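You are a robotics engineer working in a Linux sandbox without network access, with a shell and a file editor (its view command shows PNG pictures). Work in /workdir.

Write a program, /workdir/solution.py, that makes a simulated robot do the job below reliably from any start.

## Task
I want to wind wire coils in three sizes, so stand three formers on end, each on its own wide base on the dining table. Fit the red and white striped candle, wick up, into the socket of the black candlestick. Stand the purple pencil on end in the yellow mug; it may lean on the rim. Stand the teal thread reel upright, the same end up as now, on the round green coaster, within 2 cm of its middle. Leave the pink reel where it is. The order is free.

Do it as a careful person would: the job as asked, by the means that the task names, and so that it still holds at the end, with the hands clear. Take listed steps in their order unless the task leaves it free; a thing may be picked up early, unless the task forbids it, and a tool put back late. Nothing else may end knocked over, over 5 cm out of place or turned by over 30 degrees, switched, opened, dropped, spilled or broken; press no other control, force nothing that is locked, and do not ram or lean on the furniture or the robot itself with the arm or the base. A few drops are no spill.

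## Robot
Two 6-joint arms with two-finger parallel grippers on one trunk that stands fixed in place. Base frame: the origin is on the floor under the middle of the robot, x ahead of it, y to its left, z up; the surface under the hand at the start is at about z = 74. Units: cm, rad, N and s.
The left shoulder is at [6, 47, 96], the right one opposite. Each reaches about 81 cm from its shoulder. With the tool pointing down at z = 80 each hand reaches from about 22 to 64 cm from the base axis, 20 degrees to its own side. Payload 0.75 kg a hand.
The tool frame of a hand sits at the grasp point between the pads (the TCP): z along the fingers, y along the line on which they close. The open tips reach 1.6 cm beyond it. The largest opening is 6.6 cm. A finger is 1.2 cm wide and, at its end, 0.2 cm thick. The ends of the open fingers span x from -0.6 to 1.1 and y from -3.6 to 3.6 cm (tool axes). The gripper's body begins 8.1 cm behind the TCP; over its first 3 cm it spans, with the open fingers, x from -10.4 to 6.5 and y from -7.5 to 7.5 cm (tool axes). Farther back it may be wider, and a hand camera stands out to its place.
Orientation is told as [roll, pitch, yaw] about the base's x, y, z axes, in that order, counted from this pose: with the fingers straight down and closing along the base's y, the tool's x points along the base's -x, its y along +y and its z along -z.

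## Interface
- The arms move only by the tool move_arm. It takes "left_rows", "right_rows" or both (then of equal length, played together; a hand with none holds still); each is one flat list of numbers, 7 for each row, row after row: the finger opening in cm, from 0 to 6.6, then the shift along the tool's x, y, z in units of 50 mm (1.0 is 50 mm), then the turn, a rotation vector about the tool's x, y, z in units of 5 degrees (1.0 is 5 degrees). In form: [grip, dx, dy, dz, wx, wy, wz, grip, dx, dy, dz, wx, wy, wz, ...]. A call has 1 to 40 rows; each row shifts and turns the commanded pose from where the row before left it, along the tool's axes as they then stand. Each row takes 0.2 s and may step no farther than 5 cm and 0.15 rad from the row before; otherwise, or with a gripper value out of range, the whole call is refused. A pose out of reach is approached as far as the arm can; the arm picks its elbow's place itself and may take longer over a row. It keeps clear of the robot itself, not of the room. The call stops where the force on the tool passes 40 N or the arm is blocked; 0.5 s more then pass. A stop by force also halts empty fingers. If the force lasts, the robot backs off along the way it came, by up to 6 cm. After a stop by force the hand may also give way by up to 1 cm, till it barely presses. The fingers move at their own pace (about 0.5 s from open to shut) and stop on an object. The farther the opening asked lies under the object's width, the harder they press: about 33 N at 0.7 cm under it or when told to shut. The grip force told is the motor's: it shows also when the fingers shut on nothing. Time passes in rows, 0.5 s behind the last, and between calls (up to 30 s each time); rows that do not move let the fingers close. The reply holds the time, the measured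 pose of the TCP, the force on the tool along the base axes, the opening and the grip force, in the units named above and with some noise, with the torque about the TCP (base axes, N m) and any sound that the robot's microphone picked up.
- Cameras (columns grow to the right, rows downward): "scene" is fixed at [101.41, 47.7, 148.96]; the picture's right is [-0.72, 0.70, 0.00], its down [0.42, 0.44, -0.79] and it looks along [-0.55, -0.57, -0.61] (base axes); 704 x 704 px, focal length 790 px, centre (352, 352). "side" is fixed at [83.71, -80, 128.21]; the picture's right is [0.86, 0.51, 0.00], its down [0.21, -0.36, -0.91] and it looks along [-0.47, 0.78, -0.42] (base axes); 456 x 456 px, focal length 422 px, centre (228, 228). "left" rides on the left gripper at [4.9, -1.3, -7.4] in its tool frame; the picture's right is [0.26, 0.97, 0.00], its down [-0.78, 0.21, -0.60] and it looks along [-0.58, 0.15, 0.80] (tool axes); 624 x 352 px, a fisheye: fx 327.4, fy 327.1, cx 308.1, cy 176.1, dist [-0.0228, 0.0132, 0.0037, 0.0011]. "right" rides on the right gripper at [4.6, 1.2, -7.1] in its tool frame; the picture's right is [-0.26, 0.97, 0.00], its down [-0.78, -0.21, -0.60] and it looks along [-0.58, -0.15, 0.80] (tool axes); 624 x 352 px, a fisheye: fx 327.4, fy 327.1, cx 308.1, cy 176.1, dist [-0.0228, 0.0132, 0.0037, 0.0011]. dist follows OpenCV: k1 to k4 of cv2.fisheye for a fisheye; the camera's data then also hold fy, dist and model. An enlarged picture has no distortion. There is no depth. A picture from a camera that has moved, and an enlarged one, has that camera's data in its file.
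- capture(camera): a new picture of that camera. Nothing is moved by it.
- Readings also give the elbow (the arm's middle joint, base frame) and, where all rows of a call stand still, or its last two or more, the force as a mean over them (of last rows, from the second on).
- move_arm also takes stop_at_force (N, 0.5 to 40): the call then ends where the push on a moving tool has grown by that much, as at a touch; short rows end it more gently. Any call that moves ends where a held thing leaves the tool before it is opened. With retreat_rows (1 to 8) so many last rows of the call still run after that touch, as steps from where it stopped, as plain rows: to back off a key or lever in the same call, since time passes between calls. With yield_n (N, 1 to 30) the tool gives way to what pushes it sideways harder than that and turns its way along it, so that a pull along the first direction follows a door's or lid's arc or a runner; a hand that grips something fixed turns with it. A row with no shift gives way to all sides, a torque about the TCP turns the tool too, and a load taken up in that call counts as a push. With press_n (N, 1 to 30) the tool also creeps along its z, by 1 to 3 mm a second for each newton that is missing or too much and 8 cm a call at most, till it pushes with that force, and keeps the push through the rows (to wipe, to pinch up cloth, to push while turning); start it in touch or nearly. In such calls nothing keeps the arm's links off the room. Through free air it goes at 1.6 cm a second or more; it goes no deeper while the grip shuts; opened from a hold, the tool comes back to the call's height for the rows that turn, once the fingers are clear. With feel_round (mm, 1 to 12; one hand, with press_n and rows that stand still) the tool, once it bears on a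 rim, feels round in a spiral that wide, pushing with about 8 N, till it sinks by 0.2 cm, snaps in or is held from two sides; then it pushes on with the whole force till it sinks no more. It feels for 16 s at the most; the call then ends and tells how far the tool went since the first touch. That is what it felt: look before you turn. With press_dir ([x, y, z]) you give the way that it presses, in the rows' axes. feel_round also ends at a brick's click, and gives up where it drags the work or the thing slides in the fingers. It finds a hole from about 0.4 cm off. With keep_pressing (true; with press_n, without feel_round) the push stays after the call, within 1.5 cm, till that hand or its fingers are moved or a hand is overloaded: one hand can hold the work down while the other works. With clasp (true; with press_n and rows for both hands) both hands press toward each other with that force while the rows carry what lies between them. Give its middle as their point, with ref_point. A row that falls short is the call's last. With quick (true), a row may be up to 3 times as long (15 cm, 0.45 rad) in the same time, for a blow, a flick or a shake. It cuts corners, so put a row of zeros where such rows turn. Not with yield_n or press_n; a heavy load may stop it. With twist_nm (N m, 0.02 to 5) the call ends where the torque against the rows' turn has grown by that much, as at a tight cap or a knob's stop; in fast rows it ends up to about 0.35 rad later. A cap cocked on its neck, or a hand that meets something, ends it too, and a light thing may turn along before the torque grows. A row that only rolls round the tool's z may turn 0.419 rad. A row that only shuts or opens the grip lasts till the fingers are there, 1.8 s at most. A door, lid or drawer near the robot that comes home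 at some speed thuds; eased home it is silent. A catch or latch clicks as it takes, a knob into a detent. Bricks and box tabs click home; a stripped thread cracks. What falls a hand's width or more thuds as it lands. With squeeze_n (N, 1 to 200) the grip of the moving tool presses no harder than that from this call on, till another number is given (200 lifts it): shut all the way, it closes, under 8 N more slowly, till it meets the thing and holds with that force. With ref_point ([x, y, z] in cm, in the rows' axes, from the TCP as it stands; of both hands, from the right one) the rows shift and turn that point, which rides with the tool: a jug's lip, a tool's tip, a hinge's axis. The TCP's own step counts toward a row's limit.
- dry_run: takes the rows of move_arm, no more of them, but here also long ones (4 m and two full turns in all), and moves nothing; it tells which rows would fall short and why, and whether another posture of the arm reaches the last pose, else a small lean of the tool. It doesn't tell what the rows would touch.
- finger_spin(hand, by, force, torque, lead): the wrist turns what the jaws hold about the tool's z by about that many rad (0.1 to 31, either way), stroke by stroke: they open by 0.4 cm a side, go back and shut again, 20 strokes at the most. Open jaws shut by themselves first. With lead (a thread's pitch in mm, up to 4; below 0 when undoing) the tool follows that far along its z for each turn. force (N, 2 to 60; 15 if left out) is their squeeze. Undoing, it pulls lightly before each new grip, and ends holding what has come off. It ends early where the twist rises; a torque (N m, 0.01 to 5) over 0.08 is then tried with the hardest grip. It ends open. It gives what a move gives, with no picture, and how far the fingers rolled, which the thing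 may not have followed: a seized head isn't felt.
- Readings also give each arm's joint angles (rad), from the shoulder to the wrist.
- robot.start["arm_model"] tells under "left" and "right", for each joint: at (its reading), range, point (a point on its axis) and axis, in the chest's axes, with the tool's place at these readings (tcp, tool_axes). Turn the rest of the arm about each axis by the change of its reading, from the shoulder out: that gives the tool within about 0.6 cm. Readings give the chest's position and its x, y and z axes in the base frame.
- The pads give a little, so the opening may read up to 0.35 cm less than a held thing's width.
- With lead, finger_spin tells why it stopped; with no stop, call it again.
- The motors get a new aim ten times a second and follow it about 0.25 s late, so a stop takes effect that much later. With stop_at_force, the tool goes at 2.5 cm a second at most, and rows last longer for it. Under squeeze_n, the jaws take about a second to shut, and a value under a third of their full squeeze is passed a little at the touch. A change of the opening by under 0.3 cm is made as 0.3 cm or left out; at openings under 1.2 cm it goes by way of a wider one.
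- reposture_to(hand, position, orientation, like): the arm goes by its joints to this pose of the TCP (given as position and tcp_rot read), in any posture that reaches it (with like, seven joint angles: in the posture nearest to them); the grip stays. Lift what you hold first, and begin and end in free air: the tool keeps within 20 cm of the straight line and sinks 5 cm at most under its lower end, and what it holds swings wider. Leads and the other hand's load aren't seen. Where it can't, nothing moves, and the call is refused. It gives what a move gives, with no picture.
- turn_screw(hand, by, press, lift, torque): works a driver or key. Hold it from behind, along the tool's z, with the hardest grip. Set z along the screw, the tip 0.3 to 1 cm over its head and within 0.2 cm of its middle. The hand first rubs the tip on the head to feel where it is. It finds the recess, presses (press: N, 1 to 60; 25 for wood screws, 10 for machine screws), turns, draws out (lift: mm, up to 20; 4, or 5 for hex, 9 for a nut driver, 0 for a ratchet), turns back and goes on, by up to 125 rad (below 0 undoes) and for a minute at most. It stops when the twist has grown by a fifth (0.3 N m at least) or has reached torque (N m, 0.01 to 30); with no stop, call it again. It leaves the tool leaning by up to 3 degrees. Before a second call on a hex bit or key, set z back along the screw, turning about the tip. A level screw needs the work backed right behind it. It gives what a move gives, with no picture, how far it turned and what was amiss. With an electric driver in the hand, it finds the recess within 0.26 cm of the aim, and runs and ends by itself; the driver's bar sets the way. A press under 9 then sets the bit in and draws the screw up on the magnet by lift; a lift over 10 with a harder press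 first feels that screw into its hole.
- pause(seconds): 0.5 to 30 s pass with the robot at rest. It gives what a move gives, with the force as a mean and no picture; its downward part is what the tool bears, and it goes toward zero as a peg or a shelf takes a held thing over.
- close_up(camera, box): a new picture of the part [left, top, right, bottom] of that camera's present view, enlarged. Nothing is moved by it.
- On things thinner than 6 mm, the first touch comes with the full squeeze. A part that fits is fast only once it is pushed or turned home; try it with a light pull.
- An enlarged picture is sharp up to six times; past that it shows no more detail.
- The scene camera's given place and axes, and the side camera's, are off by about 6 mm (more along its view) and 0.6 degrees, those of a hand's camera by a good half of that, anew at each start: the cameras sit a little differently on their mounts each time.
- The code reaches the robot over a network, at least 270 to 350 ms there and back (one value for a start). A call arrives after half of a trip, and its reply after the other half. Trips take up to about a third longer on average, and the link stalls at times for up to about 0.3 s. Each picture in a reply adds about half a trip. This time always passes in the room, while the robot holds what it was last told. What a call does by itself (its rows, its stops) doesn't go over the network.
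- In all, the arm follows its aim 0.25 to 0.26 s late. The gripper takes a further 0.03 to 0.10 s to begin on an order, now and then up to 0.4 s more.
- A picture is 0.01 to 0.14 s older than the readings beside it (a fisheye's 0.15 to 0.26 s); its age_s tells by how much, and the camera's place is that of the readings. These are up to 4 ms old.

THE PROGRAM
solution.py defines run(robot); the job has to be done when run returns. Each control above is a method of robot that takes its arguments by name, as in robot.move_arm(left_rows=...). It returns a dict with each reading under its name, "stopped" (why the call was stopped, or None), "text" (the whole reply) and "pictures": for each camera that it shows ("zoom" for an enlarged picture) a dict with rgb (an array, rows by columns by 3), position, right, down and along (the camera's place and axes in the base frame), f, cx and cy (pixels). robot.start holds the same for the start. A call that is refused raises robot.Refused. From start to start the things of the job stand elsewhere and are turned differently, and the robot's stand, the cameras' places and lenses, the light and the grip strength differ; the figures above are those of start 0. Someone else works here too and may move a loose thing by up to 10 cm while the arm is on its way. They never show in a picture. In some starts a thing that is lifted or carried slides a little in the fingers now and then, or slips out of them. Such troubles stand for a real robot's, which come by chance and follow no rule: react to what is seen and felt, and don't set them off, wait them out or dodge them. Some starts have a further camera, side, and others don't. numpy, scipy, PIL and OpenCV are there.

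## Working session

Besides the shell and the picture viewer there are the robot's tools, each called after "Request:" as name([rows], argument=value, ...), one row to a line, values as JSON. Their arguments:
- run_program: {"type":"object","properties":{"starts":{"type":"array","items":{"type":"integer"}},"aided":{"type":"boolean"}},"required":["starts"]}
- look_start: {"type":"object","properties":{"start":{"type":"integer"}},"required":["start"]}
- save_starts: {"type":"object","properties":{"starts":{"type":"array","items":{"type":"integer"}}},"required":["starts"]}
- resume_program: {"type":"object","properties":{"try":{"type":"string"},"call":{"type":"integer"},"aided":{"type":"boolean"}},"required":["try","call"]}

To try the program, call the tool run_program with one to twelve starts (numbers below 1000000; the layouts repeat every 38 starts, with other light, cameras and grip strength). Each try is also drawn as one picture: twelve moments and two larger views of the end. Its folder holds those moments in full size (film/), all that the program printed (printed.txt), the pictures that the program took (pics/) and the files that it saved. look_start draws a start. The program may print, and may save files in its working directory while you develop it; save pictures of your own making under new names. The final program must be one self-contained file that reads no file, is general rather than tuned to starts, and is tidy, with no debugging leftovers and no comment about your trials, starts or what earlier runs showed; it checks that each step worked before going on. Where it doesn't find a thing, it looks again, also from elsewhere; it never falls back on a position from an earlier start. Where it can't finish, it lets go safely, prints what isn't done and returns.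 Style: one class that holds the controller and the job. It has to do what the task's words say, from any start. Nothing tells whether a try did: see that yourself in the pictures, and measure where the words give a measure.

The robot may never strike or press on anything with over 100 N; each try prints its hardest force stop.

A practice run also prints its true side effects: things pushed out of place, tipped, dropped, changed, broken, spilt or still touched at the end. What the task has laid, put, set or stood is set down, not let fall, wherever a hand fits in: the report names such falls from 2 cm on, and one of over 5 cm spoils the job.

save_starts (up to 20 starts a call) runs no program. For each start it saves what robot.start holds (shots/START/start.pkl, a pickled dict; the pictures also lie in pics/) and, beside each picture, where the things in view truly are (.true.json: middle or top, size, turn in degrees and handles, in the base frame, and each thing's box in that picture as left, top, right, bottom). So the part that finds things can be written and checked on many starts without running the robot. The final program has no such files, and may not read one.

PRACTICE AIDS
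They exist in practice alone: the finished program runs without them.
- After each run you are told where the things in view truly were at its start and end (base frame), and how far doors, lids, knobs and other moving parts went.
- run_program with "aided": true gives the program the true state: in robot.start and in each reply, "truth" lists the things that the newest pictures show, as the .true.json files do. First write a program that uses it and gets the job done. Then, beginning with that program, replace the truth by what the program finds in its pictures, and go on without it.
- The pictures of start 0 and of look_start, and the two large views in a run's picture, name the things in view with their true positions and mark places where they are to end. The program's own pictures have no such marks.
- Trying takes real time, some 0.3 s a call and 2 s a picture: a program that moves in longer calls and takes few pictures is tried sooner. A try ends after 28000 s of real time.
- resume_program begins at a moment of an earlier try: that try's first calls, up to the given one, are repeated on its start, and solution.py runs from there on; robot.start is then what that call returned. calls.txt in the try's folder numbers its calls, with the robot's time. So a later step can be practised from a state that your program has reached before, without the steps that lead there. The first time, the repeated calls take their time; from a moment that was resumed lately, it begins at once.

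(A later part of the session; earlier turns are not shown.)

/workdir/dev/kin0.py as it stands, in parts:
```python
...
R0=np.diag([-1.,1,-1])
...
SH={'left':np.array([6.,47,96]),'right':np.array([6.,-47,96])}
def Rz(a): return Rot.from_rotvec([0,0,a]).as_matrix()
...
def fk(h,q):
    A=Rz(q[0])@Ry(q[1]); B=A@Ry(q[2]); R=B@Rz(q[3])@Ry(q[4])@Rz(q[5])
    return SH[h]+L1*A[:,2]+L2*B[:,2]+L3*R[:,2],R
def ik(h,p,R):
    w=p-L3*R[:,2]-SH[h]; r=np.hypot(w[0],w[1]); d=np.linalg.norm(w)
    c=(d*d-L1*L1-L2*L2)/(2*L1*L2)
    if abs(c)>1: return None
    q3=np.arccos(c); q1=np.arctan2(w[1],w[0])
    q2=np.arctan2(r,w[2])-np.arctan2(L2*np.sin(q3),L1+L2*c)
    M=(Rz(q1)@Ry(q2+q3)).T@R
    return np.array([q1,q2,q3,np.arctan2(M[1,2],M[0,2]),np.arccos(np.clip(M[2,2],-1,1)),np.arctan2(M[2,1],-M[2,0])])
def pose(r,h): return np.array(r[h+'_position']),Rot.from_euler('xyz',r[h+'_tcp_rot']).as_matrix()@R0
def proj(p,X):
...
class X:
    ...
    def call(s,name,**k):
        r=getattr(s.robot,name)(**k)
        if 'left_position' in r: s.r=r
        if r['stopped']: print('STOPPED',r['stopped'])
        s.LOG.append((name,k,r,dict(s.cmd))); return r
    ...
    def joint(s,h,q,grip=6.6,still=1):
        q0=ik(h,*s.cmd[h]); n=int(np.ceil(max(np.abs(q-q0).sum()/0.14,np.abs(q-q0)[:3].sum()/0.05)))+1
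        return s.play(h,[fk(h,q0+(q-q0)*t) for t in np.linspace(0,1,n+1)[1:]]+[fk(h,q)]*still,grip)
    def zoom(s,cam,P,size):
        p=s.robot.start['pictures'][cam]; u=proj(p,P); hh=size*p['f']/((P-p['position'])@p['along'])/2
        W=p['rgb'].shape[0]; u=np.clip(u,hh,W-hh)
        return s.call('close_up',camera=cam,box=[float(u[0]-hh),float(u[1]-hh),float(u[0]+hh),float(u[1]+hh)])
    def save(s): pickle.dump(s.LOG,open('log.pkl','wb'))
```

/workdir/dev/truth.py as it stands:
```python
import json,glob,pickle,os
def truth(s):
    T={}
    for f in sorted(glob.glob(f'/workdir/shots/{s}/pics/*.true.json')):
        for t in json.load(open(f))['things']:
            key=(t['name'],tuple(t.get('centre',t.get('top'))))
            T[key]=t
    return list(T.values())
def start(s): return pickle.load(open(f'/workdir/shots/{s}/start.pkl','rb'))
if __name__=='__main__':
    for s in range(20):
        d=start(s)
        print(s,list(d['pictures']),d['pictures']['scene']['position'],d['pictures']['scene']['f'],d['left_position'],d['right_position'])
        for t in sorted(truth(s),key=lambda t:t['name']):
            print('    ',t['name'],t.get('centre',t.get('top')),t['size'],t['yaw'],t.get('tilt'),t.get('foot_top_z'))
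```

Request:
run_program(starts=[0,8], aided=true)

```text
start 0: the program ran to its end; ended at 205 s after 63 calls; force stops 0; side effects: none; picture: runs/004_start0/film.png
truly, at the start (base frame, cm): striped candle middle [46.3, 9.5, 75.1], turned -4.0 degrees; left candlestick socket top [57.2, 6.2, 93.2], turned -4.0 degrees; coloured pencil middle [32.1, -15.8, 74.4], turned -11.0 degrees; mug top [68.1, -32.4, 74.4], turned 162.0 degrees; thread reel middle [29.4, 2.9, 76.3], turned 156.0 degrees; coaster middle [62.8, -9.9, 74.3], turned 56.0 degrees; thread reel middle [34.3, 7.9, 76.3], turned -4.0 degrees
truly, at the end (base frame, cm): striped candle middle [46.3, 9.5, 75.1], turned -4.0 degrees; left candlestick socket top [57.2, 6.2, 93.2], turned -4.0 degrees; coloured pencil middle [32.1, -15.8, 74.4], turned -11.0 degrees; mug top [68.1, -32.4, 74.4], turned 162.0 degrees; thread reel middle [29.4, 2.9, 76.3], turned 156.0 degrees; coaster middle [62.8, -9.9, 74.3], turned 56.0 degrees

start 8: the program ran to its end; ended at 236 s after 64 calls; force stops 0; side effects: none; picture: runs/004_start8/film.png
truly, at the start (base frame, cm): striped candle middle [44.6, 13.0, 75.2], turned -7.0 degrees; left candlestick socket top [55.4, 9.2, 93.4], turned -7.0 degrees; coloured pencil middle [42.1, -27.2, 74.5], turned 61.0 degrees; mug top [58.6, -20.0, 74.6], turned -169.0 degrees; thread reel middle [39.0, 2.9, 76.4], turned -61.0 degrees; coaster middle [55.8, -3.4, 74.5], turned -83.0 degrees; thread reel middle [32.6, 11.9, 76.4], turned -7.0 degrees; candlestick middle [55.4, 9.2, 85.3], turned -7.0 degrees
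truly, at the end (base frame, cm): striped candle middle [44.6, 13.0, 75.2], turned -7.0 degrees; left candlestick socket top [55.4, 9.2, 93.4], turned -7.0 degrees; coloured pencil middle [42.1, -27.2, 74.5], turned 61.0 degrees; mug top [58.6, -20.0, 74.6], turned -169.0 degrees; thread reel middle [39.0, 2.9, 76.4], turned -61.0 degrees; coaster middle [55.8, -3.4, 74.5], turned -83.0 degrees
```

```bash
cd /workdir; cat > dev/an1.py <<'E'
import sys; sys.path.insert(0,'/workdir/dev')
from kin0 import *
import cv2
np.set_printoptions(precision=1,suppress=True,linewidth=200,formatter={'float':lambda v:f'{v:6.1f}'})
L=pickle.load(open(sys.argv[1]+'/log.pkl','rb'))
prev={h:ik(h,*pose(L[0][2],h)) for h in SH}
ims=[]
for n,k,r,cmd in L[1:]:
    if n=='move_arm':
        h='left' if 'left_rows' in k else 'right'
        qc=ik(h,*cmd[h]); qm=ik(h,*pose(r,h))
        print(h[0],''.join('+' if v>0.03 else '-' if v<-0.03 else '0' for v in qc-prev[h]),(qm-qc)*1000,(pose(r,h)[0]-cmd[h][0])*10,np.array(r[h+'_ft_force']))
        prev[h]=qc
    if n=='capture': ims.append(cv2.resize(r['pictures'][k['camera']]['rgb'],(390,220),interpolation=cv2.INTER_AREA))
cv2.imwrite('out/a.png',np.vstack([np.hstack(ims[i:i+4]) for i in range(0,28,4)])[:,:,::-1])
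E
python3 dev/an1.py runs/004_start0; python3 dev/an1.py runs/004_start8
```

```text
r --+0-- [ -11.6   17.7   13.4   18.1   -1.3   -9.1] [   0.8   -0.7  -10.5] [  13.4   -2.0    5.3]
l +-+--- [   6.8   24.1   -8.0  -22.9   12.8   20.6] [   2.6   -1.4  -10.0] [  14.6  -10.2    4.2]
l --++0+ [   9.6   17.6    3.5  -15.7  -10.4   12.3] [   3.3   -0.7   -8.1] [   8.5  -11.2    1.0]
l ++--++ [   1.1  -15.1   11.2   -7.4    2.4    5.5] [  -3.0    3.0    2.3] [ -10.0   11.0   -7.5]
l ++--++ [   3.3   -6.7   12.7   -9.7   -3.5    4.2] [  -1.2    1.0    0.4] [ -19.3    3.2   -7.6]
l --+--+ [   9.8   27.0   -5.1  -16.3   11.3    9.5] [   4.5    0.2   -9.7] [  15.7   -5.4    3.2]
l -+-+++ [   9.9  -11.1    8.8   -9.9    0.7    1.3] [   0.1    4.0    2.6] [ -12.7    8.0   -7.5]
l -+-+++ [   7.0   -5.5   -0.4   -9.5    2.6   -3.8] [   0.1    2.0    3.1] [ -21.3   17.3  -14.5]
l +-+--0 [   7.8   25.8   -8.7   -9.4   12.0   15.2] [   3.6   -0.3   -6.5] [  14.8   -6.4    5.2]
l +-+--0 [   8.4   19.6   -3.0   -7.0   10.9   11.0] [   2.3    0.8   -5.8] [  13.8   -6.4    5.4]
l -+0--+ [  13.2  -12.9   14.8  -11.1   10.3   14.0] [  -2.9    4.6    1.0] [ -11.6    6.6   -2.9]
l -+-+++ [   9.0  -14.7   19.9  -12.0   -8.5    5.8] [  -1.5    2.7    1.4] [ -18.7    8.7  -11.1]
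l --++-+ [   4.8   23.0   -2.9   -6.0    1.5    1.1] [   2.3   -0.7  -10.0] [  12.9  -13.6    4.8]
l ++--++ [   6.6   -6.6    7.6  -12.4   -1.3    9.7] [  -1.1    1.4    1.0] [ -12.1    3.3   -5.6]
l --+--+ [   9.2   22.9   -3.8  -29.1    7.9   21.6] [   2.6    0.0   -9.3] [  15.9   -5.3    3.3]
l --++++ [   8.2   18.1    0.7  -17.1   -7.6    5.9] [   3.9   -0.1   -6.8] [  12.1   -5.9    2.6]
l ++-++- [  12.5   -3.7   18.2  -21.6  -11.5   17.9] [  -1.0   -0.1   -4.2] [ -12.3   -3.6  -10.2]
r ++-+-- [  -9.8  -13.8   20.4   11.0    5.6   -0.0] [  -3.2   -4.3    1.4] [ -25.6   -5.4   -8.1]
r 00000- [  -7.6   -9.1   15.1   10.0    5.4   -1.1] [  -2.4   -3.1    0.5] [ -24.6   -6.1   -8.1]
r +0+--+ [  -4.2   19.7  -16.7    9.4   12.9   -5.4] [   1.7    0.0   -7.4] [   2.5    1.2    0.2]
r --++-+ [   3.0   25.9   -1.9    2.3    5.7    4.3] [   1.2    3.2  -13.5] [  15.2   11.9    4.4]
r +-+-0+ [  -1.2   16.3   -2.2    6.3    2.8   -3.1] [   1.1    1.5   -7.2] [   8.8   13.3    2.1]
r 0+-+++ [   4.0   -8.5    2.7   -5.0    0.0   -2.2] [  -1.4   -0.2    3.8] [ -12.4  -17.5   -8.1]
r --++-+ [  -0.2   24.0   -7.3   -0.9   10.1   -3.6] [   1.7    1.1   -7.9] [  14.3    9.8    4.8]
r --++-+ [   0.3   20.3   -0.3    3.7    7.3   -3.7] [   0.4    0.9   -6.3] [  15.4    3.4   -0.8]
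r +----+ [  -8.0   18.4    5.5    5.4   12.5   -4.3] [   0.4   -1.7   -9.5] [   2.4   -0.8   -6.1]
r -+-++0 [  -4.5  -12.0   11.3    6.3    3.2   -4.4] [  -2.3   -2.6    1.9] [ -13.1   -5.9   -4.7]
r ++--++ [  -2.7  -12.4    9.9    2.1    0.4    1.1] [  -1.8   -2.5    2.4] [ -12.5   -9.2   -6.5]
r 0+--+0 [  -1.7   -9.5    5.9    5.0   -2.6   -0.7] [  -1.3   -0.8    3.0] [ -15.6  -10.0  -10.8]
r -+0+-+ [  -4.3   -4.4   -2.3    0.8    9.6    4.2] [  -1.1   -2.4    2.9] [ -15.8   -4.4   -6.0]
r +-+--+ [  -6.4   19.4   -5.2   13.9   13.0  -10.0] [   2.3    1.6   -6.9] [  12.8    8.3    2.6]
r 000000 [  -5.7   19.1   -5.2   13.0   12.7   -8.8] [   2.1    1.7   -6.8] [  13.4    7.3    2.7]
r --++++ [  -1.0   17.5   -5.1    6.9    3.1   -8.1] [   2.3    2.0   -4.8] [  10.8    9.6    1.1]
r -+-+++ [   0.3  -12.0   14.3    4.6   -2.7   -3.3] [  -3.2   -0.4    1.4] [ -15.6   -3.5   -4.9]
r --+-+- [ -11.6   23.8   -1.1   17.7   -2.9   -5.1] [   4.2   -1.5   -8.0] [  15.3   -3.1    6.1]
r --+0-- [ -13.6   26.1    2.8   19.7   -2.0  -13.9] [   3.7   -1.7  -10.1] [  15.3   -2.9    8.0]
l +-+--- [   6.1   22.3   -1.0  -27.0    8.2   20.4] [   1.6   -1.4  -11.4] [  13.4  -10.6    2.0]
l --++0+ [   5.8   16.5   -2.4  -12.2    0.5    2.7] [   2.1   -1.0   -6.5] [   9.3  -12.4    1.8]
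l ++--++ [   2.7  -10.3    4.8   -8.1   -2.6   -2.3] [  -1.2    0.7    3.8] [ -17.2   14.0  -12.3]
l ++--++ [  -0.5   -8.0    1.6   -3.2    0.9   -3.9] [  -1.7    0.2    3.6] [ -21.1   15.3  -13.4]
l +-+--+ [   3.2   31.6   -3.1   -5.3    4.9   10.1] [   3.5    0.2   -9.3] [  17.5   -2.4    1.8]
l +-+-00 [   6.5   27.5    2.0   -5.5    4.8    7.2] [   2.7    1.5   -8.5] [  17.3   -0.3    2.6]
l -+-+0+ [  11.2   -8.6    6.9  -11.1    0.8    3.6] [  -0.3    3.5    2.4] [  -4.4    3.0   -1.0]
l +-+--+ [   4.3   24.3   -4.1   -5.8    6.7    7.3] [   2.2    0.0   -5.3] [  14.0   -1.6    2.5]
l -+-+++ [   8.9  -11.2    5.2   -8.2   -2.9    2.7] [  -0.1    2.8    2.9] [  -0.7    3.0    1.4]
l +++--+ [   3.9   -1.2   -2.8   -8.1    7.0    3.0] [  -0.3    0.4    2.5] [   3.3   -0.3    5.3]
l --+0-+ [  14.4   24.8   -0.0  -13.8    6.6   10.9] [   2.9    2.2   -6.3] [  15.0    1.3    3.6]
l -+-+-+ [   5.9  -14.9   10.0   -8.4   -2.9    1.0] [  -1.6    3.4    1.8] [  -7.0   11.3   -6.7]
l -+++-0 [   3.4  -15.3    1.6   -3.2   -1.7    1.3] [  -0.4    2.5    5.9] [   0.2   -0.5    5.9]
l +-+-++ [   4.7   16.1    1.4  -11.1   -8.1   13.9] [   2.4   -1.2   -6.0] [  12.8   -6.6    1.2]
l -+-+0+ [   2.5  -11.7    5.7   -8.9   -0.6    0.0] [  -1.1    2.6    2.3] [  -4.8   14.3   -4.7]
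l +-+--+ [   7.7   16.3    1.6  -26.5    3.4   23.9] [   1.5   -0.6   -7.8] [  11.4   -7.5    3.6]
l ++-++- [  11.4   -2.5   10.1  -18.7   -4.6   18.8] [  -1.0    0.1   -2.2] [ -10.8   -3.3   -8.2]
r ++00-- [  -4.5  -11.0    0.4    9.6    4.7    2.0] [  -0.8   -2.0    5.1] [  -1.5   -2.7    3.4]
r -0--++ [  -2.5   12.7    8.9   17.4   -4.3  -13.5] [  -0.1    1.8  -10.1] [  -3.1   -1.5   -6.1]
r -00+++ [  -3.9   -7.4    4.3    9.0   -4.3  -10.0] [  -0.4   -0.4    2.6] [  -6.7   -1.7   -1.8]
r +-+--+ [  -3.5   19.6   -8.4    7.7    7.2   -4.5] [   2.5    1.0   -6.0] [   9.1   11.1    2.3]
r ++-+++ [  -1.9  -11.3    8.9    1.2   -5.4   -5.0] [  -0.2   -1.7    2.8] [  -8.1  -13.6   -5.4]
r --++-+ [  -3.2   18.6   -2.1    6.3    2.6   -9.1] [   1.6    1.1   -6.8] [  12.1   10.0    4.7]
r -0++++ [  -4.2   19.1   -5.6    6.0    7.1   -7.7] [   2.7    0.0   -3.9] [  10.3    4.0   -0.3]
r +----+ [  -9.1   21.2    6.4   15.2   10.2  -13.6] [   0.8   -0.8   -9.8] [   3.7    1.3   -6.2]
r -+-+++ [  -5.6   -4.2    6.9    7.5    4.3   -7.7] [  -0.7   -2.2    1.1] [ -19.3   -4.1   -8.3]
r +-+--+ [  -5.7   15.9    0.4   16.9    4.9  -14.6] [   2.3    1.0   -6.8] [  12.6    8.3    3.3]
r 000000 [  -5.7   15.9    0.4   16.9    4.9  -14.6] [   2.3    1.0   -6.8] [  12.1    8.7    2.4]
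r --++++ [  -2.3   14.2    0.2   12.7   -0.5  -12.4] [   2.1    1.2   -4.9] [  10.9    8.4    1.3]
r ++--+0 [  -4.9   -8.2    2.6    4.5    4.6    2.3] [   0.1   -2.7    3.5] [ -13.1  -15.5   -8.8]
r ++--+0 [  -3.3  -11.3    7.9    2.9   -0.2    0.6] [  -0.1   -2.5    3.9] [ -15.2  -20.1  -10.0]
r +-+--+ [  -4.7   17.9   -2.5    9.9    7.9  -12.3] [   1.5    1.2   -8.4] [   9.3   13.5    5.6]
r -+---+ [   1.5  -13.9    8.3    7.9   -0.1   -9.3] [  -3.2   -1.4    4.2] [  -5.4   -6.4    0.4]
r --+++- [ -11.8   30.5   -4.9   19.0   -4.4   -7.3] [   6.0   -1.4   -9.7] [  15.3   -1.0    5.8]
r -000+- [ -13.9   26.5    0.5   17.8   -7.1  -14.4] [   5.0   -2.5   -9.4] [  15.0   -2.3    6.2]
```

View /workdir/out/a.png

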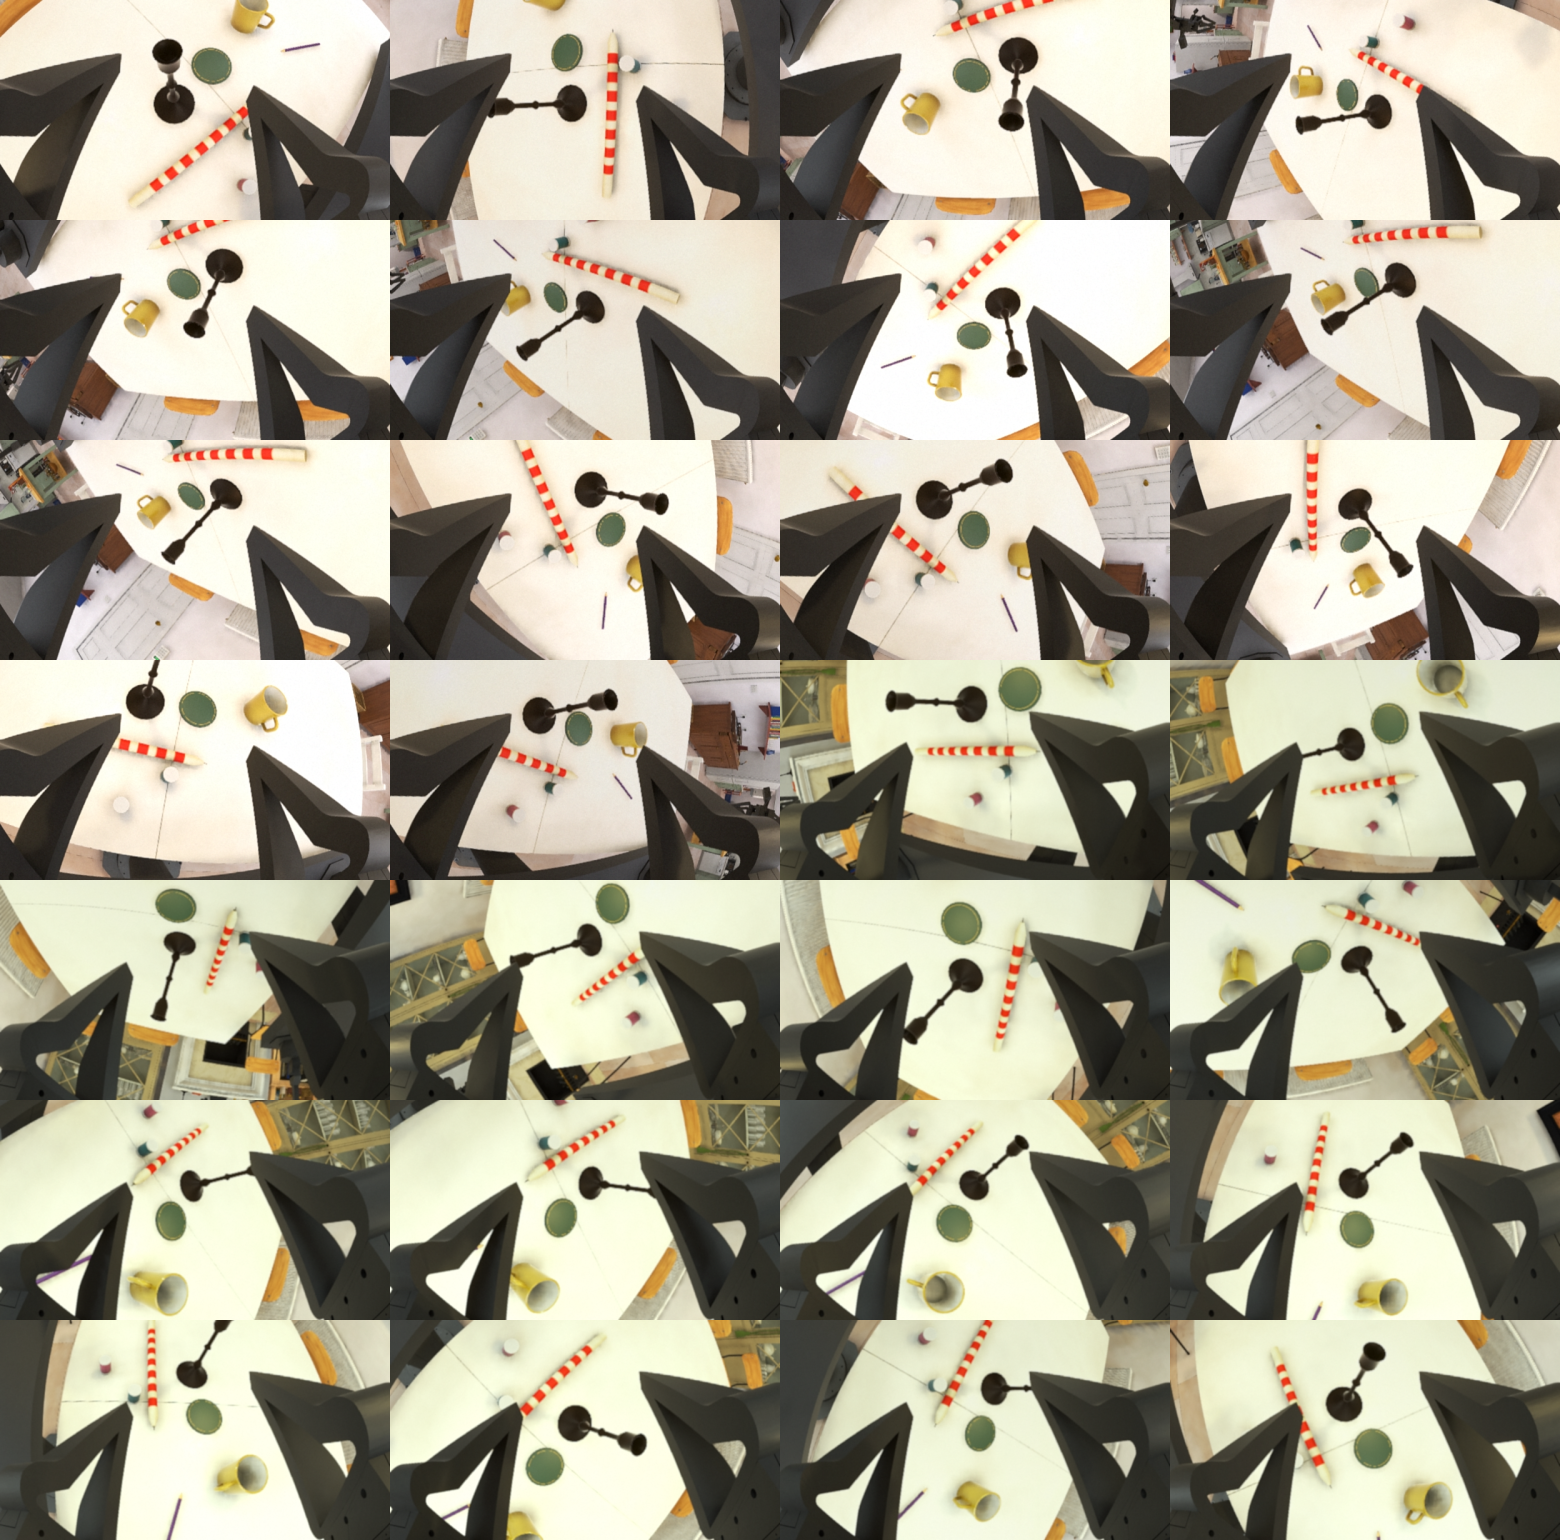

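```bash
cd /workdir; cat > dev/an2.py <<'E'
import sys; sys.path.insert(0,'/workdir/dev')
from kin0 import *
from scipy.optimize import least_squares
np.set_printoptions(precision=1,suppress=True,linewidth=200,formatter={'float':lambda v:f'{v:6.2f}'})
def jac(h,q):
    p,R=fk(h,q); J=np.zeros((6,6))
    for i in range(6):
        d=np.zeros(6); d[i]=1e-5; p2,R2=fk(h,q+d)
        J[:3,i]=(p2-p)/1e-3; J[3:,i]=Rot.from_matrix(R2@R.T).as_rotvec()/1e-5
    return J
for run in ('runs/004_start0','runs/004_start8'):
  L=pickle.load(open(run+'/log.pkl','rb'))
  for h in SH:
    D=[]; p0,Rs=pose(L[0][2],h); prev=ik(h,p0,Rs)
    for n,k,r,cmd in L[1:]:
        if n=='move_arm' and h+'_rows' in k:
            qm=ik(h,*pose(r,h)); qc=ik(h,*cmd[h])
            D.append((cmd[h],qm,jac(h,qm).T@np.r_[r[h+'_ft_force'],r[h+'_moment']],''.join('+' if v>0.03 else '-' if v<-0.03 else '0' for v in qc-prev))); prev=qc
    def dq(x):
        Q=Rot.from_rotvec(x[3:6]).as_matrix()
        return np.array([qm-ik(h,p0+x[:3]+Q@(c[0]-p0),Q@c[1]) for c,qm,t,s in D])*1000
    tau=np.array([d[2] for d in D])
    f=least_squares(lambda x:(dq(x)-tau*x[6:]).ravel(),np.zeros(12))
    print(run,h,f.x[:3],f.x[3:6]*1000,L[0][2][h+'_tcp_rot'],'mrad/Nm',f.x[6:],'rms',f.fun.reshape(-1,6).std(0))
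    if h=='left':
        for d,e in zip(D,dq(f.x)): print(d[3],e,d[2])
E
python3 dev/an2.py
```

```text
runs/004_start0 left [  0.30   0.05  -0.07] [ -6.74   8.33   3.04] [0.012, 0.005, 0.0] mrad/Nm [  0.49  -6.63   1.64   2.32  -0.91  57.83] rms [  3.91  14.05   4.47   6.46   6.07   6.30]
+-+--- [ -1.30  16.64  -7.45  -3.38  14.51   8.31] [  0.36   0.23  -4.66  -0.17  -2.65   0.10]
--++0+ [ -1.10  13.31   4.07   6.61  -4.76  -4.01] [  0.27   0.78  -3.49   0.14  -2.25  -0.02]
++--++ [ -9.52 -19.76  11.69  13.46   5.08  -8.11] [ -0.71   1.06   5.18   0.17   2.76   0.11]
++--++ [ -2.89 -15.82  12.43   0.55  -3.14  -0.21] [ -3.64   0.66   4.66   0.70   3.76  -0.01]
--+--+ [  2.69  18.10  -5.26  -1.16   9.79   0.12] [  2.15   0.86  -3.89  -0.57  -2.56  -0.02]
-+-+++ [  1.04 -18.18   8.96   4.87   0.63  -7.17] [ -1.40   1.08   4.95   0.57   2.89  -0.05]
-+-+++ [ -1.74 -12.50   2.29   1.67   4.16  -5.50] [ -0.39   3.02   6.04   0.14   5.22  -0.00]
+-+--0 [ -0.55  17.36  -9.72   1.95  12.45   7.74] [  1.50   0.26  -4.35  -0.59  -2.93   0.04]
+-+--0 [  0.39  10.60  -4.18   4.84  10.89   2.62] [  1.09   0.06  -4.50  -0.87  -2.65   0.05]
-+0--+ [  6.61 -22.26  14.80   0.95   9.77   6.09] [ -1.13   0.37   4.23   1.04   2.84   0.02]
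-+-+++ [  0.76 -22.26  19.45  -1.95  -5.99   2.13] [ -1.11   1.74   5.58   0.20   3.89  -0.01]
--++-+ [ -4.41  17.77  -1.58   6.74   6.26  -5.18] [ -0.46  -0.34  -5.22   0.25  -3.42  -0.07]
++--++ [ -0.99 -14.80   7.04  -1.55   1.63   5.52] [ -1.16   1.24   3.99  -0.08   2.80  -0.02]
--+--+ [  2.27  13.72  -3.91  -8.38  10.14   7.27] [  1.23   0.28  -4.63  -0.06  -2.47   0.04]
--++++ [ -1.13   9.89  -0.34   2.70  -3.52  -7.50] [  0.46   0.52  -3.62  -0.13  -2.35  -0.11]
++-++- [  8.22 -13.31  13.29 -16.50  -6.53  17.51] [ -0.41   1.28   4.88  -0.20   2.45   0.03]
runs/004_start0 right [  0.12  -0.00  -0.01] [  5.79   6.26  -2.33] [-0.009, 0.005, 0.0] mrad/Nm [ -0.19   0.45   1.39   1.37  -0.09   0.41] rms [  4.88  15.31   5.33   6.74   5.05   3.61]
runs/004_start8 left [  0.02   0.12   0.16] [ -8.91   2.74  -3.04] [0.01, 0.005, 0.0] mrad/Nm [  1.10   4.32   0.51   2.11   0.01  71.81] rms [  3.25  13.59   3.14   3.94   3.05   4.47]
+-+--- [  0.81  22.85  -2.41  -5.20   8.87   3.11] [ -0.13   1.27  -3.59  -0.21  -2.21   0.07]
--++0+ [ -0.15  20.98  -5.21   7.34   5.64 -14.64] [  0.27   0.75  -3.95   0.04  -2.42  -0.09]
++--++ [ -2.16  -6.78   1.01   1.61   0.98  -7.96] [ -0.80   2.79   6.10   0.07   4.43  -0.03]
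++--++ [ -5.11  -4.46  -3.36   6.06   4.98  -8.75] [ -1.12   2.66   5.62  -0.12   4.92  -0.02]
+-+--+ [ -0.62  26.04  -2.77   1.35   2.17   2.01] [  1.73   1.25  -3.55  -0.59  -3.16  -0.02]
+-+-00 [  2.94  21.19   2.46   0.84   1.58  -0.87] [  2.08   1.15  -3.59  -0.66  -2.79  -0.08]
-+-+0+ [  5.62  -8.69   4.85  -1.33   2.57  -3.40] [  0.07  -0.08   1.17   0.21   1.29  -0.04]
+-+--+ [ -1.69  18.84  -4.70   2.88   4.08  -3.83] [  1.36   0.64  -3.62  -0.53  -2.44  -0.02]
-+-+++ [  2.69  -8.09   1.69   0.33   1.63  -4.33] [  0.80  -0.61   0.25   0.31   0.82   0.00]
+++--+ [  1.37  -7.53  -1.56  -0.82   4.75  -3.72] [  0.11  -1.55  -1.67  -0.62  -0.08  -0.05]
--+0-+ [  9.23  18.76  -0.30  -4.83   3.67   0.50] [  2.22   0.32  -4.11  -0.54  -2.55  -0.04]
-+-+-+ [ -0.56 -10.39   6.68   1.11   5.27  -5.44] [  1.87   0.81   4.52  -0.46   2.90  -0.06]
-+++-0 [ -1.12 -10.37  -1.25   4.18   7.55  -1.90] [  0.13  -2.29  -2.11   0.65  -0.01  -0.00]
+-+-++ [ -3.78  14.44  -0.32   4.49  -3.24  -0.29] [ -0.54   0.57  -3.83  -0.05  -3.02   0.07]
-+-+0+ [ -1.15  -5.32   2.22  -2.15   7.59  -2.53] [  2.40   0.04   4.04  -0.73   2.69  -0.11]
+-+--+ [ -0.65  15.58  -0.28  -1.37   6.03   2.40] [ -0.39   0.58  -3.60  -0.25  -1.98  -0.00]
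++-++- [  4.99  -9.53   8.58  -9.28  -0.65  10.77] [ -0.42   0.78   3.96  -0.22   2.08   0.04]
runs/004_start8 right [  0.09  -0.11   0.05] [  6.39   3.83   1.23] [-0.012, 0.006, 0.0] mrad/Nm [ -0.66   3.56   0.91   1.44  -0.03  22.76] rms [  3.92  13.55   3.35   6.21   4.97   5.10]
```

```bash
cd /workdir; cat > dev/exp2.py <<'E'
def run(robot):
    x=X(robot)
    T={}
    for t in robot.start['truth']:
        if t['name']=='mug' and 'top' not in t: continue
        T.setdefault(t['name'],np.array(t.get('centre',t.get('top'))))
    s=T['left candlestick socket']; c=T['striped candle']
    for cam in ('scene','side'):
        for P,size in [(s,15),(s-[0,0,8],15),(s-[0,0,17],16),(s-[0,0,9],30),(c,42),(c+[0,12,0],17),(c,17),(c-[0,12,0],17),(T['coaster'],16),(T['mug']+[0,0,4],18),(T['thread reel'],14),(T['coloured pencil'],20)]:
            x.zoom(cam,P,size)
    if abs(s[0]-51.4)<0.2:
        h='right'
        x.joint('left',np.array([0.2,0.1,1.3,0,1.6,0]))
        p=np.array([45.,-32,92])
        for a in (0,45,90,135,-45):
            R=Rz(np.radians(a))@R0
            x.joint(h,ik(h,p,R))
            x.zoom('side',p+[0,0,10],36)
            if a in (0,): x.call('capture',camera='side')
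    x.save()
E
cat dev/kin0.py dev/exp2.py > solution.py
```

```text
(no output)
```

Request:
run_program(starts=[7,9,23], aided=true)

```text
start 7: the program ran to its end; ended at 48 s after 36 calls; force stops 0; side effects: none; picture: runs/005_start7/film.png
truly, at the start (base frame, cm): striped candle middle [40.1, 23.1, 75.9], turned 3.0 degrees; left candlestick socket top [51.4, 21.2, 94.1], turned 3.0 degrees; coloured pencil middle [33.0, -14.1, 75.2], turned 26.0 degrees; mug top [53.0, -9.3, 75.3], turned -163.0 degrees; thread reel middle [33.6, -3.0, 77.1], turned -81.0 degrees; coaster middle [50.6, 7.9, 75.2], turned -104.0 degrees; thread reel middle [28.4, 20.0, 77.1], turned 3.0 degrees; mug middle [51.5, -9.8, 79.5], turned -163.0 degrees; candlestick middle [51.4, 21.2, 86.0], turned 3.0 degrees
truly, at the end (base frame, cm): striped candle middle [40.1, 23.1, 75.9], turned 3.0 degrees; left candlestick socket top [51.4, 21.2, 94.1], turned 3.0 degrees; coloured pencil middle [33.0, -14.1, 75.2], turned 26.0 degrees; mug top [53.0, -9.3, 75.3], turned -163.0 degrees; thread reel middle [33.6, -3.0, 77.1], turned -81.0 degrees; coaster middle [50.6, 7.9, 75.2], turned -104.0 degrees; mug middle [51.5, -9.8, 79.5], turned -163.0 degrees

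start 9: the program ran to its end; ended at 11 s after 24 calls; force stops 0; side effects: none; picture: runs/005_start9/film.png
truly, at the start (base frame, cm): striped candle middle [38.8, 24.3, 74.6], turned 5.0 degrees; left candlestick socket top [50.1, 22.8, 92.7], turned 5.0 degrees; coloured pencil middle [38.1, -16.4, 73.9], turned -80.0 degrees; mug top [55.0, -5.1, 73.9], turned 38.0 degrees; thread reel middle [30.0, 7.3, 75.8], turned 58.0 degrees; coaster middle [61.3, 11.1, 73.8], turned 170.0 degrees; thread reel middle [27.2, 20.7, 75.8], turned 5.0 degrees; candlestick middle [50.1, 22.8, 84.6], turned 5.0 degrees; mug middle [56.3, -4.1, 78.2], turned 38.0 degrees
truly, at the end (base frame, cm): striped candle middle [38.8, 24.3, 74.6], turned 5.0 degrees; left candlestick socket top [50.1, 22.8, 92.7], turned 5.0 degrees; coloured pencil middle [38.1, -16.4, 73.9], turned -80.0 degrees; mug top [55.0, -5.1, 73.9], turned 38.0 degrees; thread reel middle [30.0, 7.3, 75.8], turned 58.0 degrees; coaster middle [61.3, 11.1, 73.8], turned 170.0 degrees; thread reel middle [27.2, 20.7, 75.8], turned 5.0 degrees; candlestick middle [50.1, 22.8, 84.6], turned 5.0 degrees; mug middle [56.3, -4.1, 78.2], turned 38.0 degrees

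start 23: the program ran to its end; ended at 14 s after 24 calls; force stops 0; side effects: none; picture: runs/005_start23/film.png
truly, at the start (base frame, cm): striped candle middle [46.7, 18.5, 74.9], turned 3.0 degrees; left candlestick socket top [58.0, 16.6, 93.1], turned 3.0 degrees; coloured pencil middle [32.6, -18.1, 74.2], turned -123.0 degrees; mug top [49.7, -23.9, 74.3], turned -138.0 degrees; thread reel middle [30.1, 11.5, 76.1], turned -66.0 degrees; coaster middle [57.0, -5.0, 74.2], turned 102.0 degrees; thread reel middle [35.0, 15.3, 76.1], turned 3.0 degrees; mug middle [48.5, -25.0, 78.5], turned -138.0 degrees
truly, at the end (base frame, cm): striped candle middle [46.7, 18.5, 74.9], turned 3.0 degrees; left candlestick socket top [58.0, 16.6, 93.1], turned 3.0 degrees; coloured pencil middle [32.6, -18.1, 74.2], turned -123.0 degrees; mug top [49.7, -23.9, 74.3], turned -138.0 degrees; thread reel middle [30.1, 11.5, 76.1], turned -66.0 degrees; coaster middle [57.0, -5.0, 74.2], turned 102.0 degrees; thread reel middle [35.0, 15.3, 76.1], turned 3.0 degrees; mug middle [48.5, -25.0, 78.5], turned -138.0 degrees
```

```bash
cd /workdir; cat > dev/an3.py <<'E'
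import sys; sys.path.insert(0,'/workdir/dev')
from kin0 import *
import cv2
L=pickle.load(open('runs/005_start7/log.pkl','rb'))
ims=[]; last=None
def rect(p,O,u,v,ru,rv,s):
    U,V=np.meshgrid(np.arange(ru[0],ru[1],1/s),np.arange(rv[1],rv[0],-1/s))
    d=O+U[...,None]*u+V[...,None]*v-p['position']; z=d@p['along']
    im=cv2.remap(p['rgb'],(p['cx']+p['f']*(d@p['right'])/z-.5).astype('f4'),(p['cy']+p['f']*(d@p['down'])/z-.5).astype('f4'),cv2.INTER_LINEAR)
    return im
for n,k,r,c in L[25:]:
    if n=='move_arm': last=r
    if n=='close_up':
        p=r['pictures']['zoom']; P,R=pose(last,'right')
        u=np.cross(P-p['position'],[0,0,1]); u/=np.linalg.norm(u)
        im=rect(p,P,u,np.array([0,0,1.]),(-15,15),(-5,29),16)
        im=(255*(im/255.)**0.55).astype('u1')
        for g in range(-15,16,5): cv2.line(im,((g+15)*16,0),((g+15)*16,999),(255,0,0),1)
        for g in range(-5,29,5): cv2.line(im,(0,(29-g)*16),(999,(29-g)*16),(255,0,0),1); cv2.putText(im,str(g),(0,(29-g)*16),0,0.5,(255,255,0))
        cv2.putText(im,str(np.round(R.T@u,2)),(100,20),0,0.6,(0,0,255),2)
        ims.append(im)
p=L[16][2]['pictures']['zoom']; P=np.array([51.4,21.2,74.9]);u=np.cross(P-p['position'],[0,0,1]); u/=np.linalg.norm(u)
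ims.append(cv2.resize(rect(p,P,u,np.array([0,0,1.]),(-15,15),(-5,29),16),(480,544)))
cv2.imwrite('out/a.png',np.vstack([np.hstack(ims[:3]),np.hstack(ims[3:])])[:,:,::-1])
E
python3 dev/an3.py
```

```text
(no output)
```

View /workdir/out/a.png

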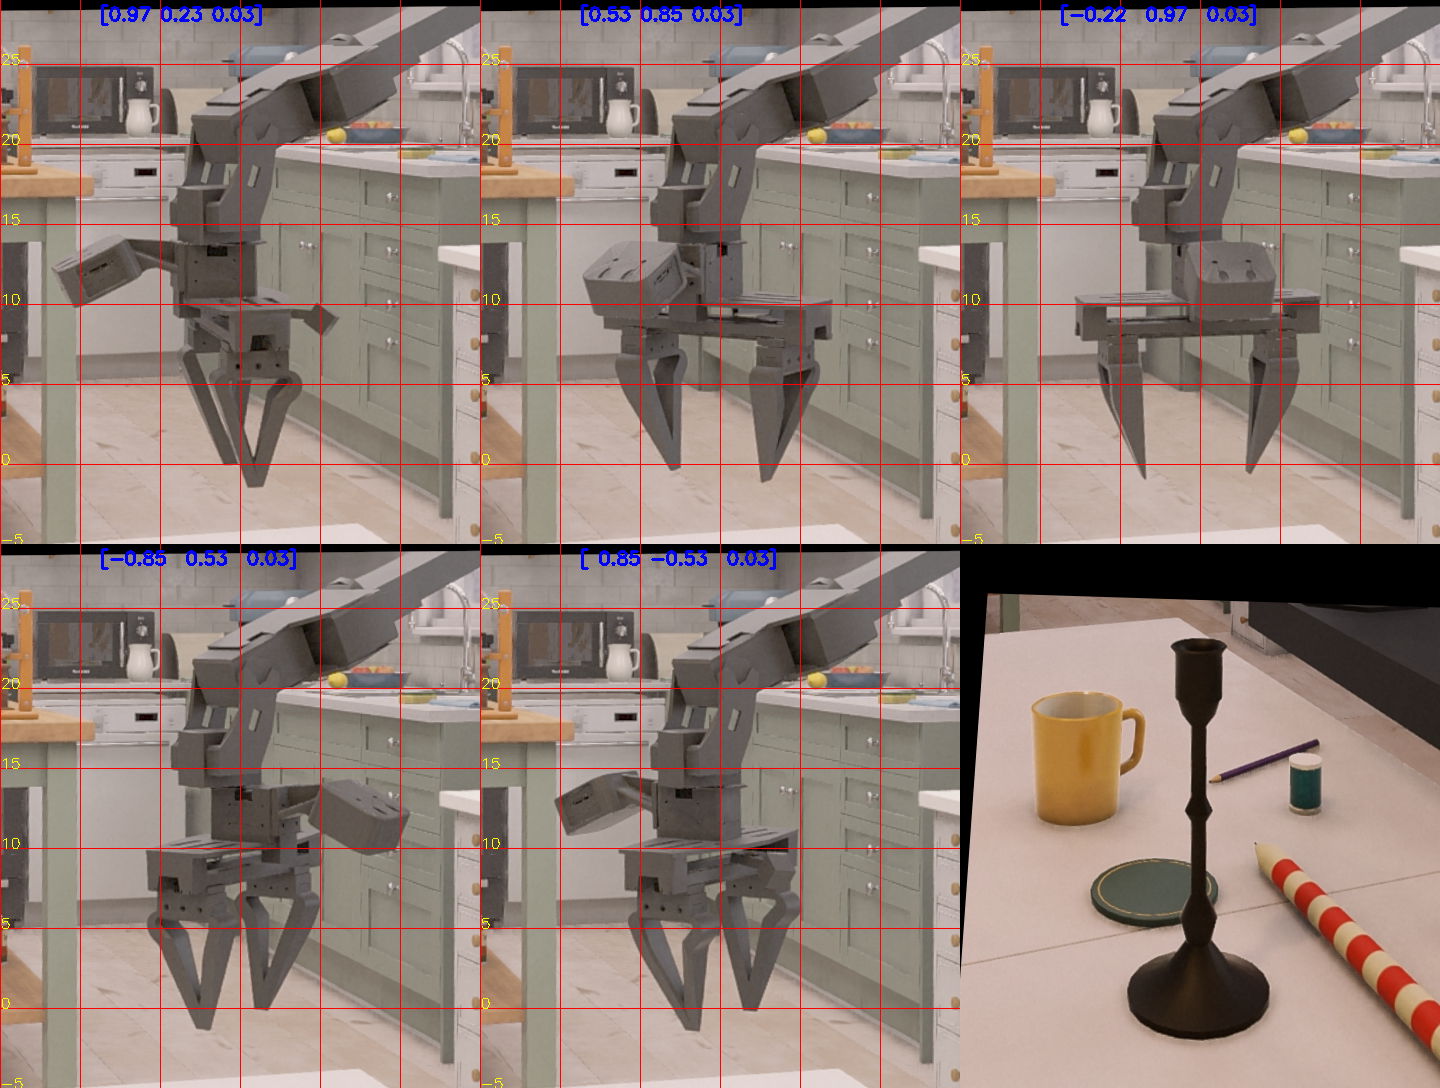

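```bash
cd /workdir; python3 -c "import matplotlib; print(matplotlib.__version__)"; cat > dev/col.py <<'E'
import sys; sys.path.insert(0,'/workdir/dev')
from truth import *
import numpy as np, cv2
np.set_printoptions(precision=2,suppress=True,linewidth=200)
S={}
for s in range(40):
    d=start(s)
    for cam in ('scene','side'):
        im=d['pictures'][cam]['rgb'].astype('f4')
        T=json.load(open(f'/workdir/shots/{s}/pics/000_{cam}.true.json'))['things']
        c=[t for t in T if t['name']=='striped candle']
        if not c: continue
        b=c[0]['box']; px=im[max(0,b[1]-30):b[3]+30,max(0,b[0]-30):b[2]+30].reshape(-1,3); white=np.median(px[px.sum(1)>=np.median(px.sum(1))],0)
        S.setdefault('white',[]).append((white,white))
        for t in T:
            if 'box' not in t: continue
            b=t['box']; n=t['name']
            px=im[b[1]:b[3],b[0]:b[2]].reshape(-1,3); w=px/white
            if len(px)<10: continue
            if n=='thread reel': n='pink' if t['yaw']==c[0]['yaw'] else 'teal'
            key={'striped candle':w[:,1]-w[:,0],'pink':w[:,1]-w[:,0],'teal':w[:,0],'coaster':w[:,0],'mug':w[:,2]-w[:,0],'coloured pencil':2*w[:,1]-w[:,0]-w[:,2],'candlestick':w[:,0]}[n]
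            frac={'striped candle':.05,'pink':.15,'teal':.15,'coaster':.6,'mug':.25,'coloured pencil':.04,'candlestick':.2}[n]
            S.setdefault(n,[]).append((np.median(px[np.argsort(key)[:max(3,int(frac*len(px)))]],0),white))
rows=[]
for n,v in S.items():
    v=np.array(v)
    print(n,len(v))
    for name,c in (('raw',v[:,0]/255),('bal',v[:,0]/v[:,1])):
        hsv=cv2.cvtColor(c[None].astype('f4'),cv2.COLOR_RGB2HSV)[0]
        if n in('striped candle','pink','candlestick'): hsv[:,0]=(hsv[:,0]+180)%360-180
        print('   ',name,*np.percentile(hsv,[0,5,50,95,100],axis=0).T)
    r=np.zeros((80,3)); r[:len(v)]=v[:,0]; rows.append(r)
cv2.imwrite('out/a.png',cv2.resize(np.array(rows).astype('u1'),(1280,240),interpolation=0)[:,:,::-1])
E
python3 dev/col.py
```

```text
white 80
    raw [  6.    15.35  60.   197.05 346.67] [0.   0.02 0.08 0.15 0.21] [0.69 0.81 0.94 1.   1.  ]
    bal [0. 0. 0. 0. 0.] [0. 0. 0. 0. 0.] [1. 1. 1. 1. 1.]
striped candle 80
    raw [-5.64 -0.33  6.53 11.72 24.26] [0.68 0.72 0.82 0.91 0.93] [0.58 0.68 0.81 0.94 0.98]
    bal [-5.06 -1.43  6.03 11.97 23.1 ] [0.68 0.71 0.8  0.91 0.93] [0.65 0.78 0.89 0.98 1.07]
coloured pencil 80
    raw [  0.    30.85 292.21 324.46 357.27] [0.   0.06 0.33 0.44 0.56] [0.17 0.24 0.39 0.65 1.  ]
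    bal [240.   268.74 282.96 315.22 337.75] [0.04 0.09 0.35 0.47 0.57] [0.23 0.29 0.44 0.73 1.09]
teal 80
    raw [126.67 137.44 166.7  182.26 189.  ] [0.09 0.2  0.42 0.56 0.6 ] [0.16 0.19 0.27 0.33 0.37]
    bal [155.81 161.39 173.38 186.19 190.13] [0.19 0.25 0.43 0.56 0.61] [0.2  0.23 0.3  0.37 0.4 ]
coaster 80
    raw [ 69.    85.66 113.14 142.53 163.33] [0.05 0.12 0.21 0.29 0.31] [0.28 0.31 0.37 0.46 0.48]
    bal [ 86.01  98.37 131.49 158.58 164.06] [0.09 0.14 0.2  0.24 0.29] [0.33 0.36 0.41 0.47 0.52]
pink 72
    raw [-17.93 -12.65  -1.99   5.03   9.51] [0.4  0.43 0.52 0.59 0.62] [0.42 0.46 0.59 0.69 0.75]
    bal [-19.62 -16.03  -5.46   1.26   5.75] [0.38 0.43 0.51 0.56 0.59] [0.5  0.55 0.63 0.74 0.78]
candlestick 54
    raw [20.   25.71 33.47 42.7  45.  ] [0.33 0.37 0.48 0.56 0.68] [0.09 0.1  0.14 0.18 0.19]
    bal [22.99 25.87 32.81 38.04 40.82] [0.35 0.36 0.44 0.51 0.66] [0.09 0.11 0.15 0.19 0.21]
mug 34
    raw [31.61 32.32 41.19 50.15 52.  ] [0.36 0.46 0.61 0.7  0.74] [0.59 0.64 0.76 0.88 0.96]
    bal [33.04 34.53 41.42 47.8  47.84] [0.34 0.39 0.58 0.68 0.7 ] [0.69 0.76 0.85 0.96 1.  ]Traceback (most recent call last):
  File "<string>", line 1, in <module>
    import matplotlib; print(matplotlib.__version__)
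    ^^^^^^^^^^^^^^^^^
ModuleNotFoundError: No module named 'matplotlib'
```

```bash
cd /workdir; cat > dev/an4.py <<'E'
import sys; sys.path.insert(0,'/workdir/dev')
from kin0 import *
import cv2
L=pickle.load(open('runs/005_start23/log.pkl','rb'))
def rect(p,O,u,v,ru,rv,s):
    U,V=np.meshgrid(np.arange(ru[0],ru[1],1/s),np.arange(rv[1],rv[0],-1/s))
    d=O+U[...,None]*u+V[...,None]*v-p['position']; z=d@p['along']
    im=cv2.remap(p['rgb'],(p['cx']+p['f']*(d@p['right'])/z-.5).astype('f4'),(p['cy']+p['f']*(d@p['down'])/z-.5).astype('f4'),cv2.INTER_LINEAR)
    for g in range(ru[0],ru[1]): cv2.line(im,((g-ru[0])*s,0),((g-ru[0])*s,30),(0,0,255),1); cv2.putText(im,str(g),((g-ru[0])*s+2,12),0,0.4,(0,0,255))
    return im
ims=[]
p=L[5][2]['pictures']['zoom']; a=np.radians(3-90); u=np.array([np.cos(a),np.sin(a),0]); P=np.array([46.7,18.5,74.9])-18*u
v=np.cross(P+18*u-p['position'],u); v/=np.linalg.norm(v)
ims.append(rect(p,P,u,v,(-2,39),(-3,3),40))
p=L[12][2]['pictures']['zoom']; a=np.radians(-123); u=np.array([np.cos(a),np.sin(a),0]); P=np.array([32.6,-18.1,74.2])-7.85*u
v=np.cross(P+8*u-p['position'],u); v/=np.linalg.norm(v)
ims.append(rect(p,P,u,v,(-2,18),(-2,2),82))
L=pickle.load(open('runs/005_start7/log.pkl','rb'))
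for i,ru in ((13,(15,25)),(14,(6,16)),(15,(-2,8))):
    p=L[i][2]['pictures']['zoom']; P=np.array([51.4,21.2,74.9]);v=np.cross(P-p['position'],[0,0,1]); v/=np.linalg.norm(v)
    ims.append(rect(p,P,np.array([0,0,1.]),v,ru,(-5,5),54))
z=np.hstack(ims[:1:-1]); z=np.pad(z,((0,0),(0,1640-z.shape[1]),(0,0)))
cv2.imwrite('out/a.png',np.vstack([ims[0],ims[1][:,:1640],z])[:,:,::-1])
E
python3 dev/an4.py
```

```text
(no output)
```

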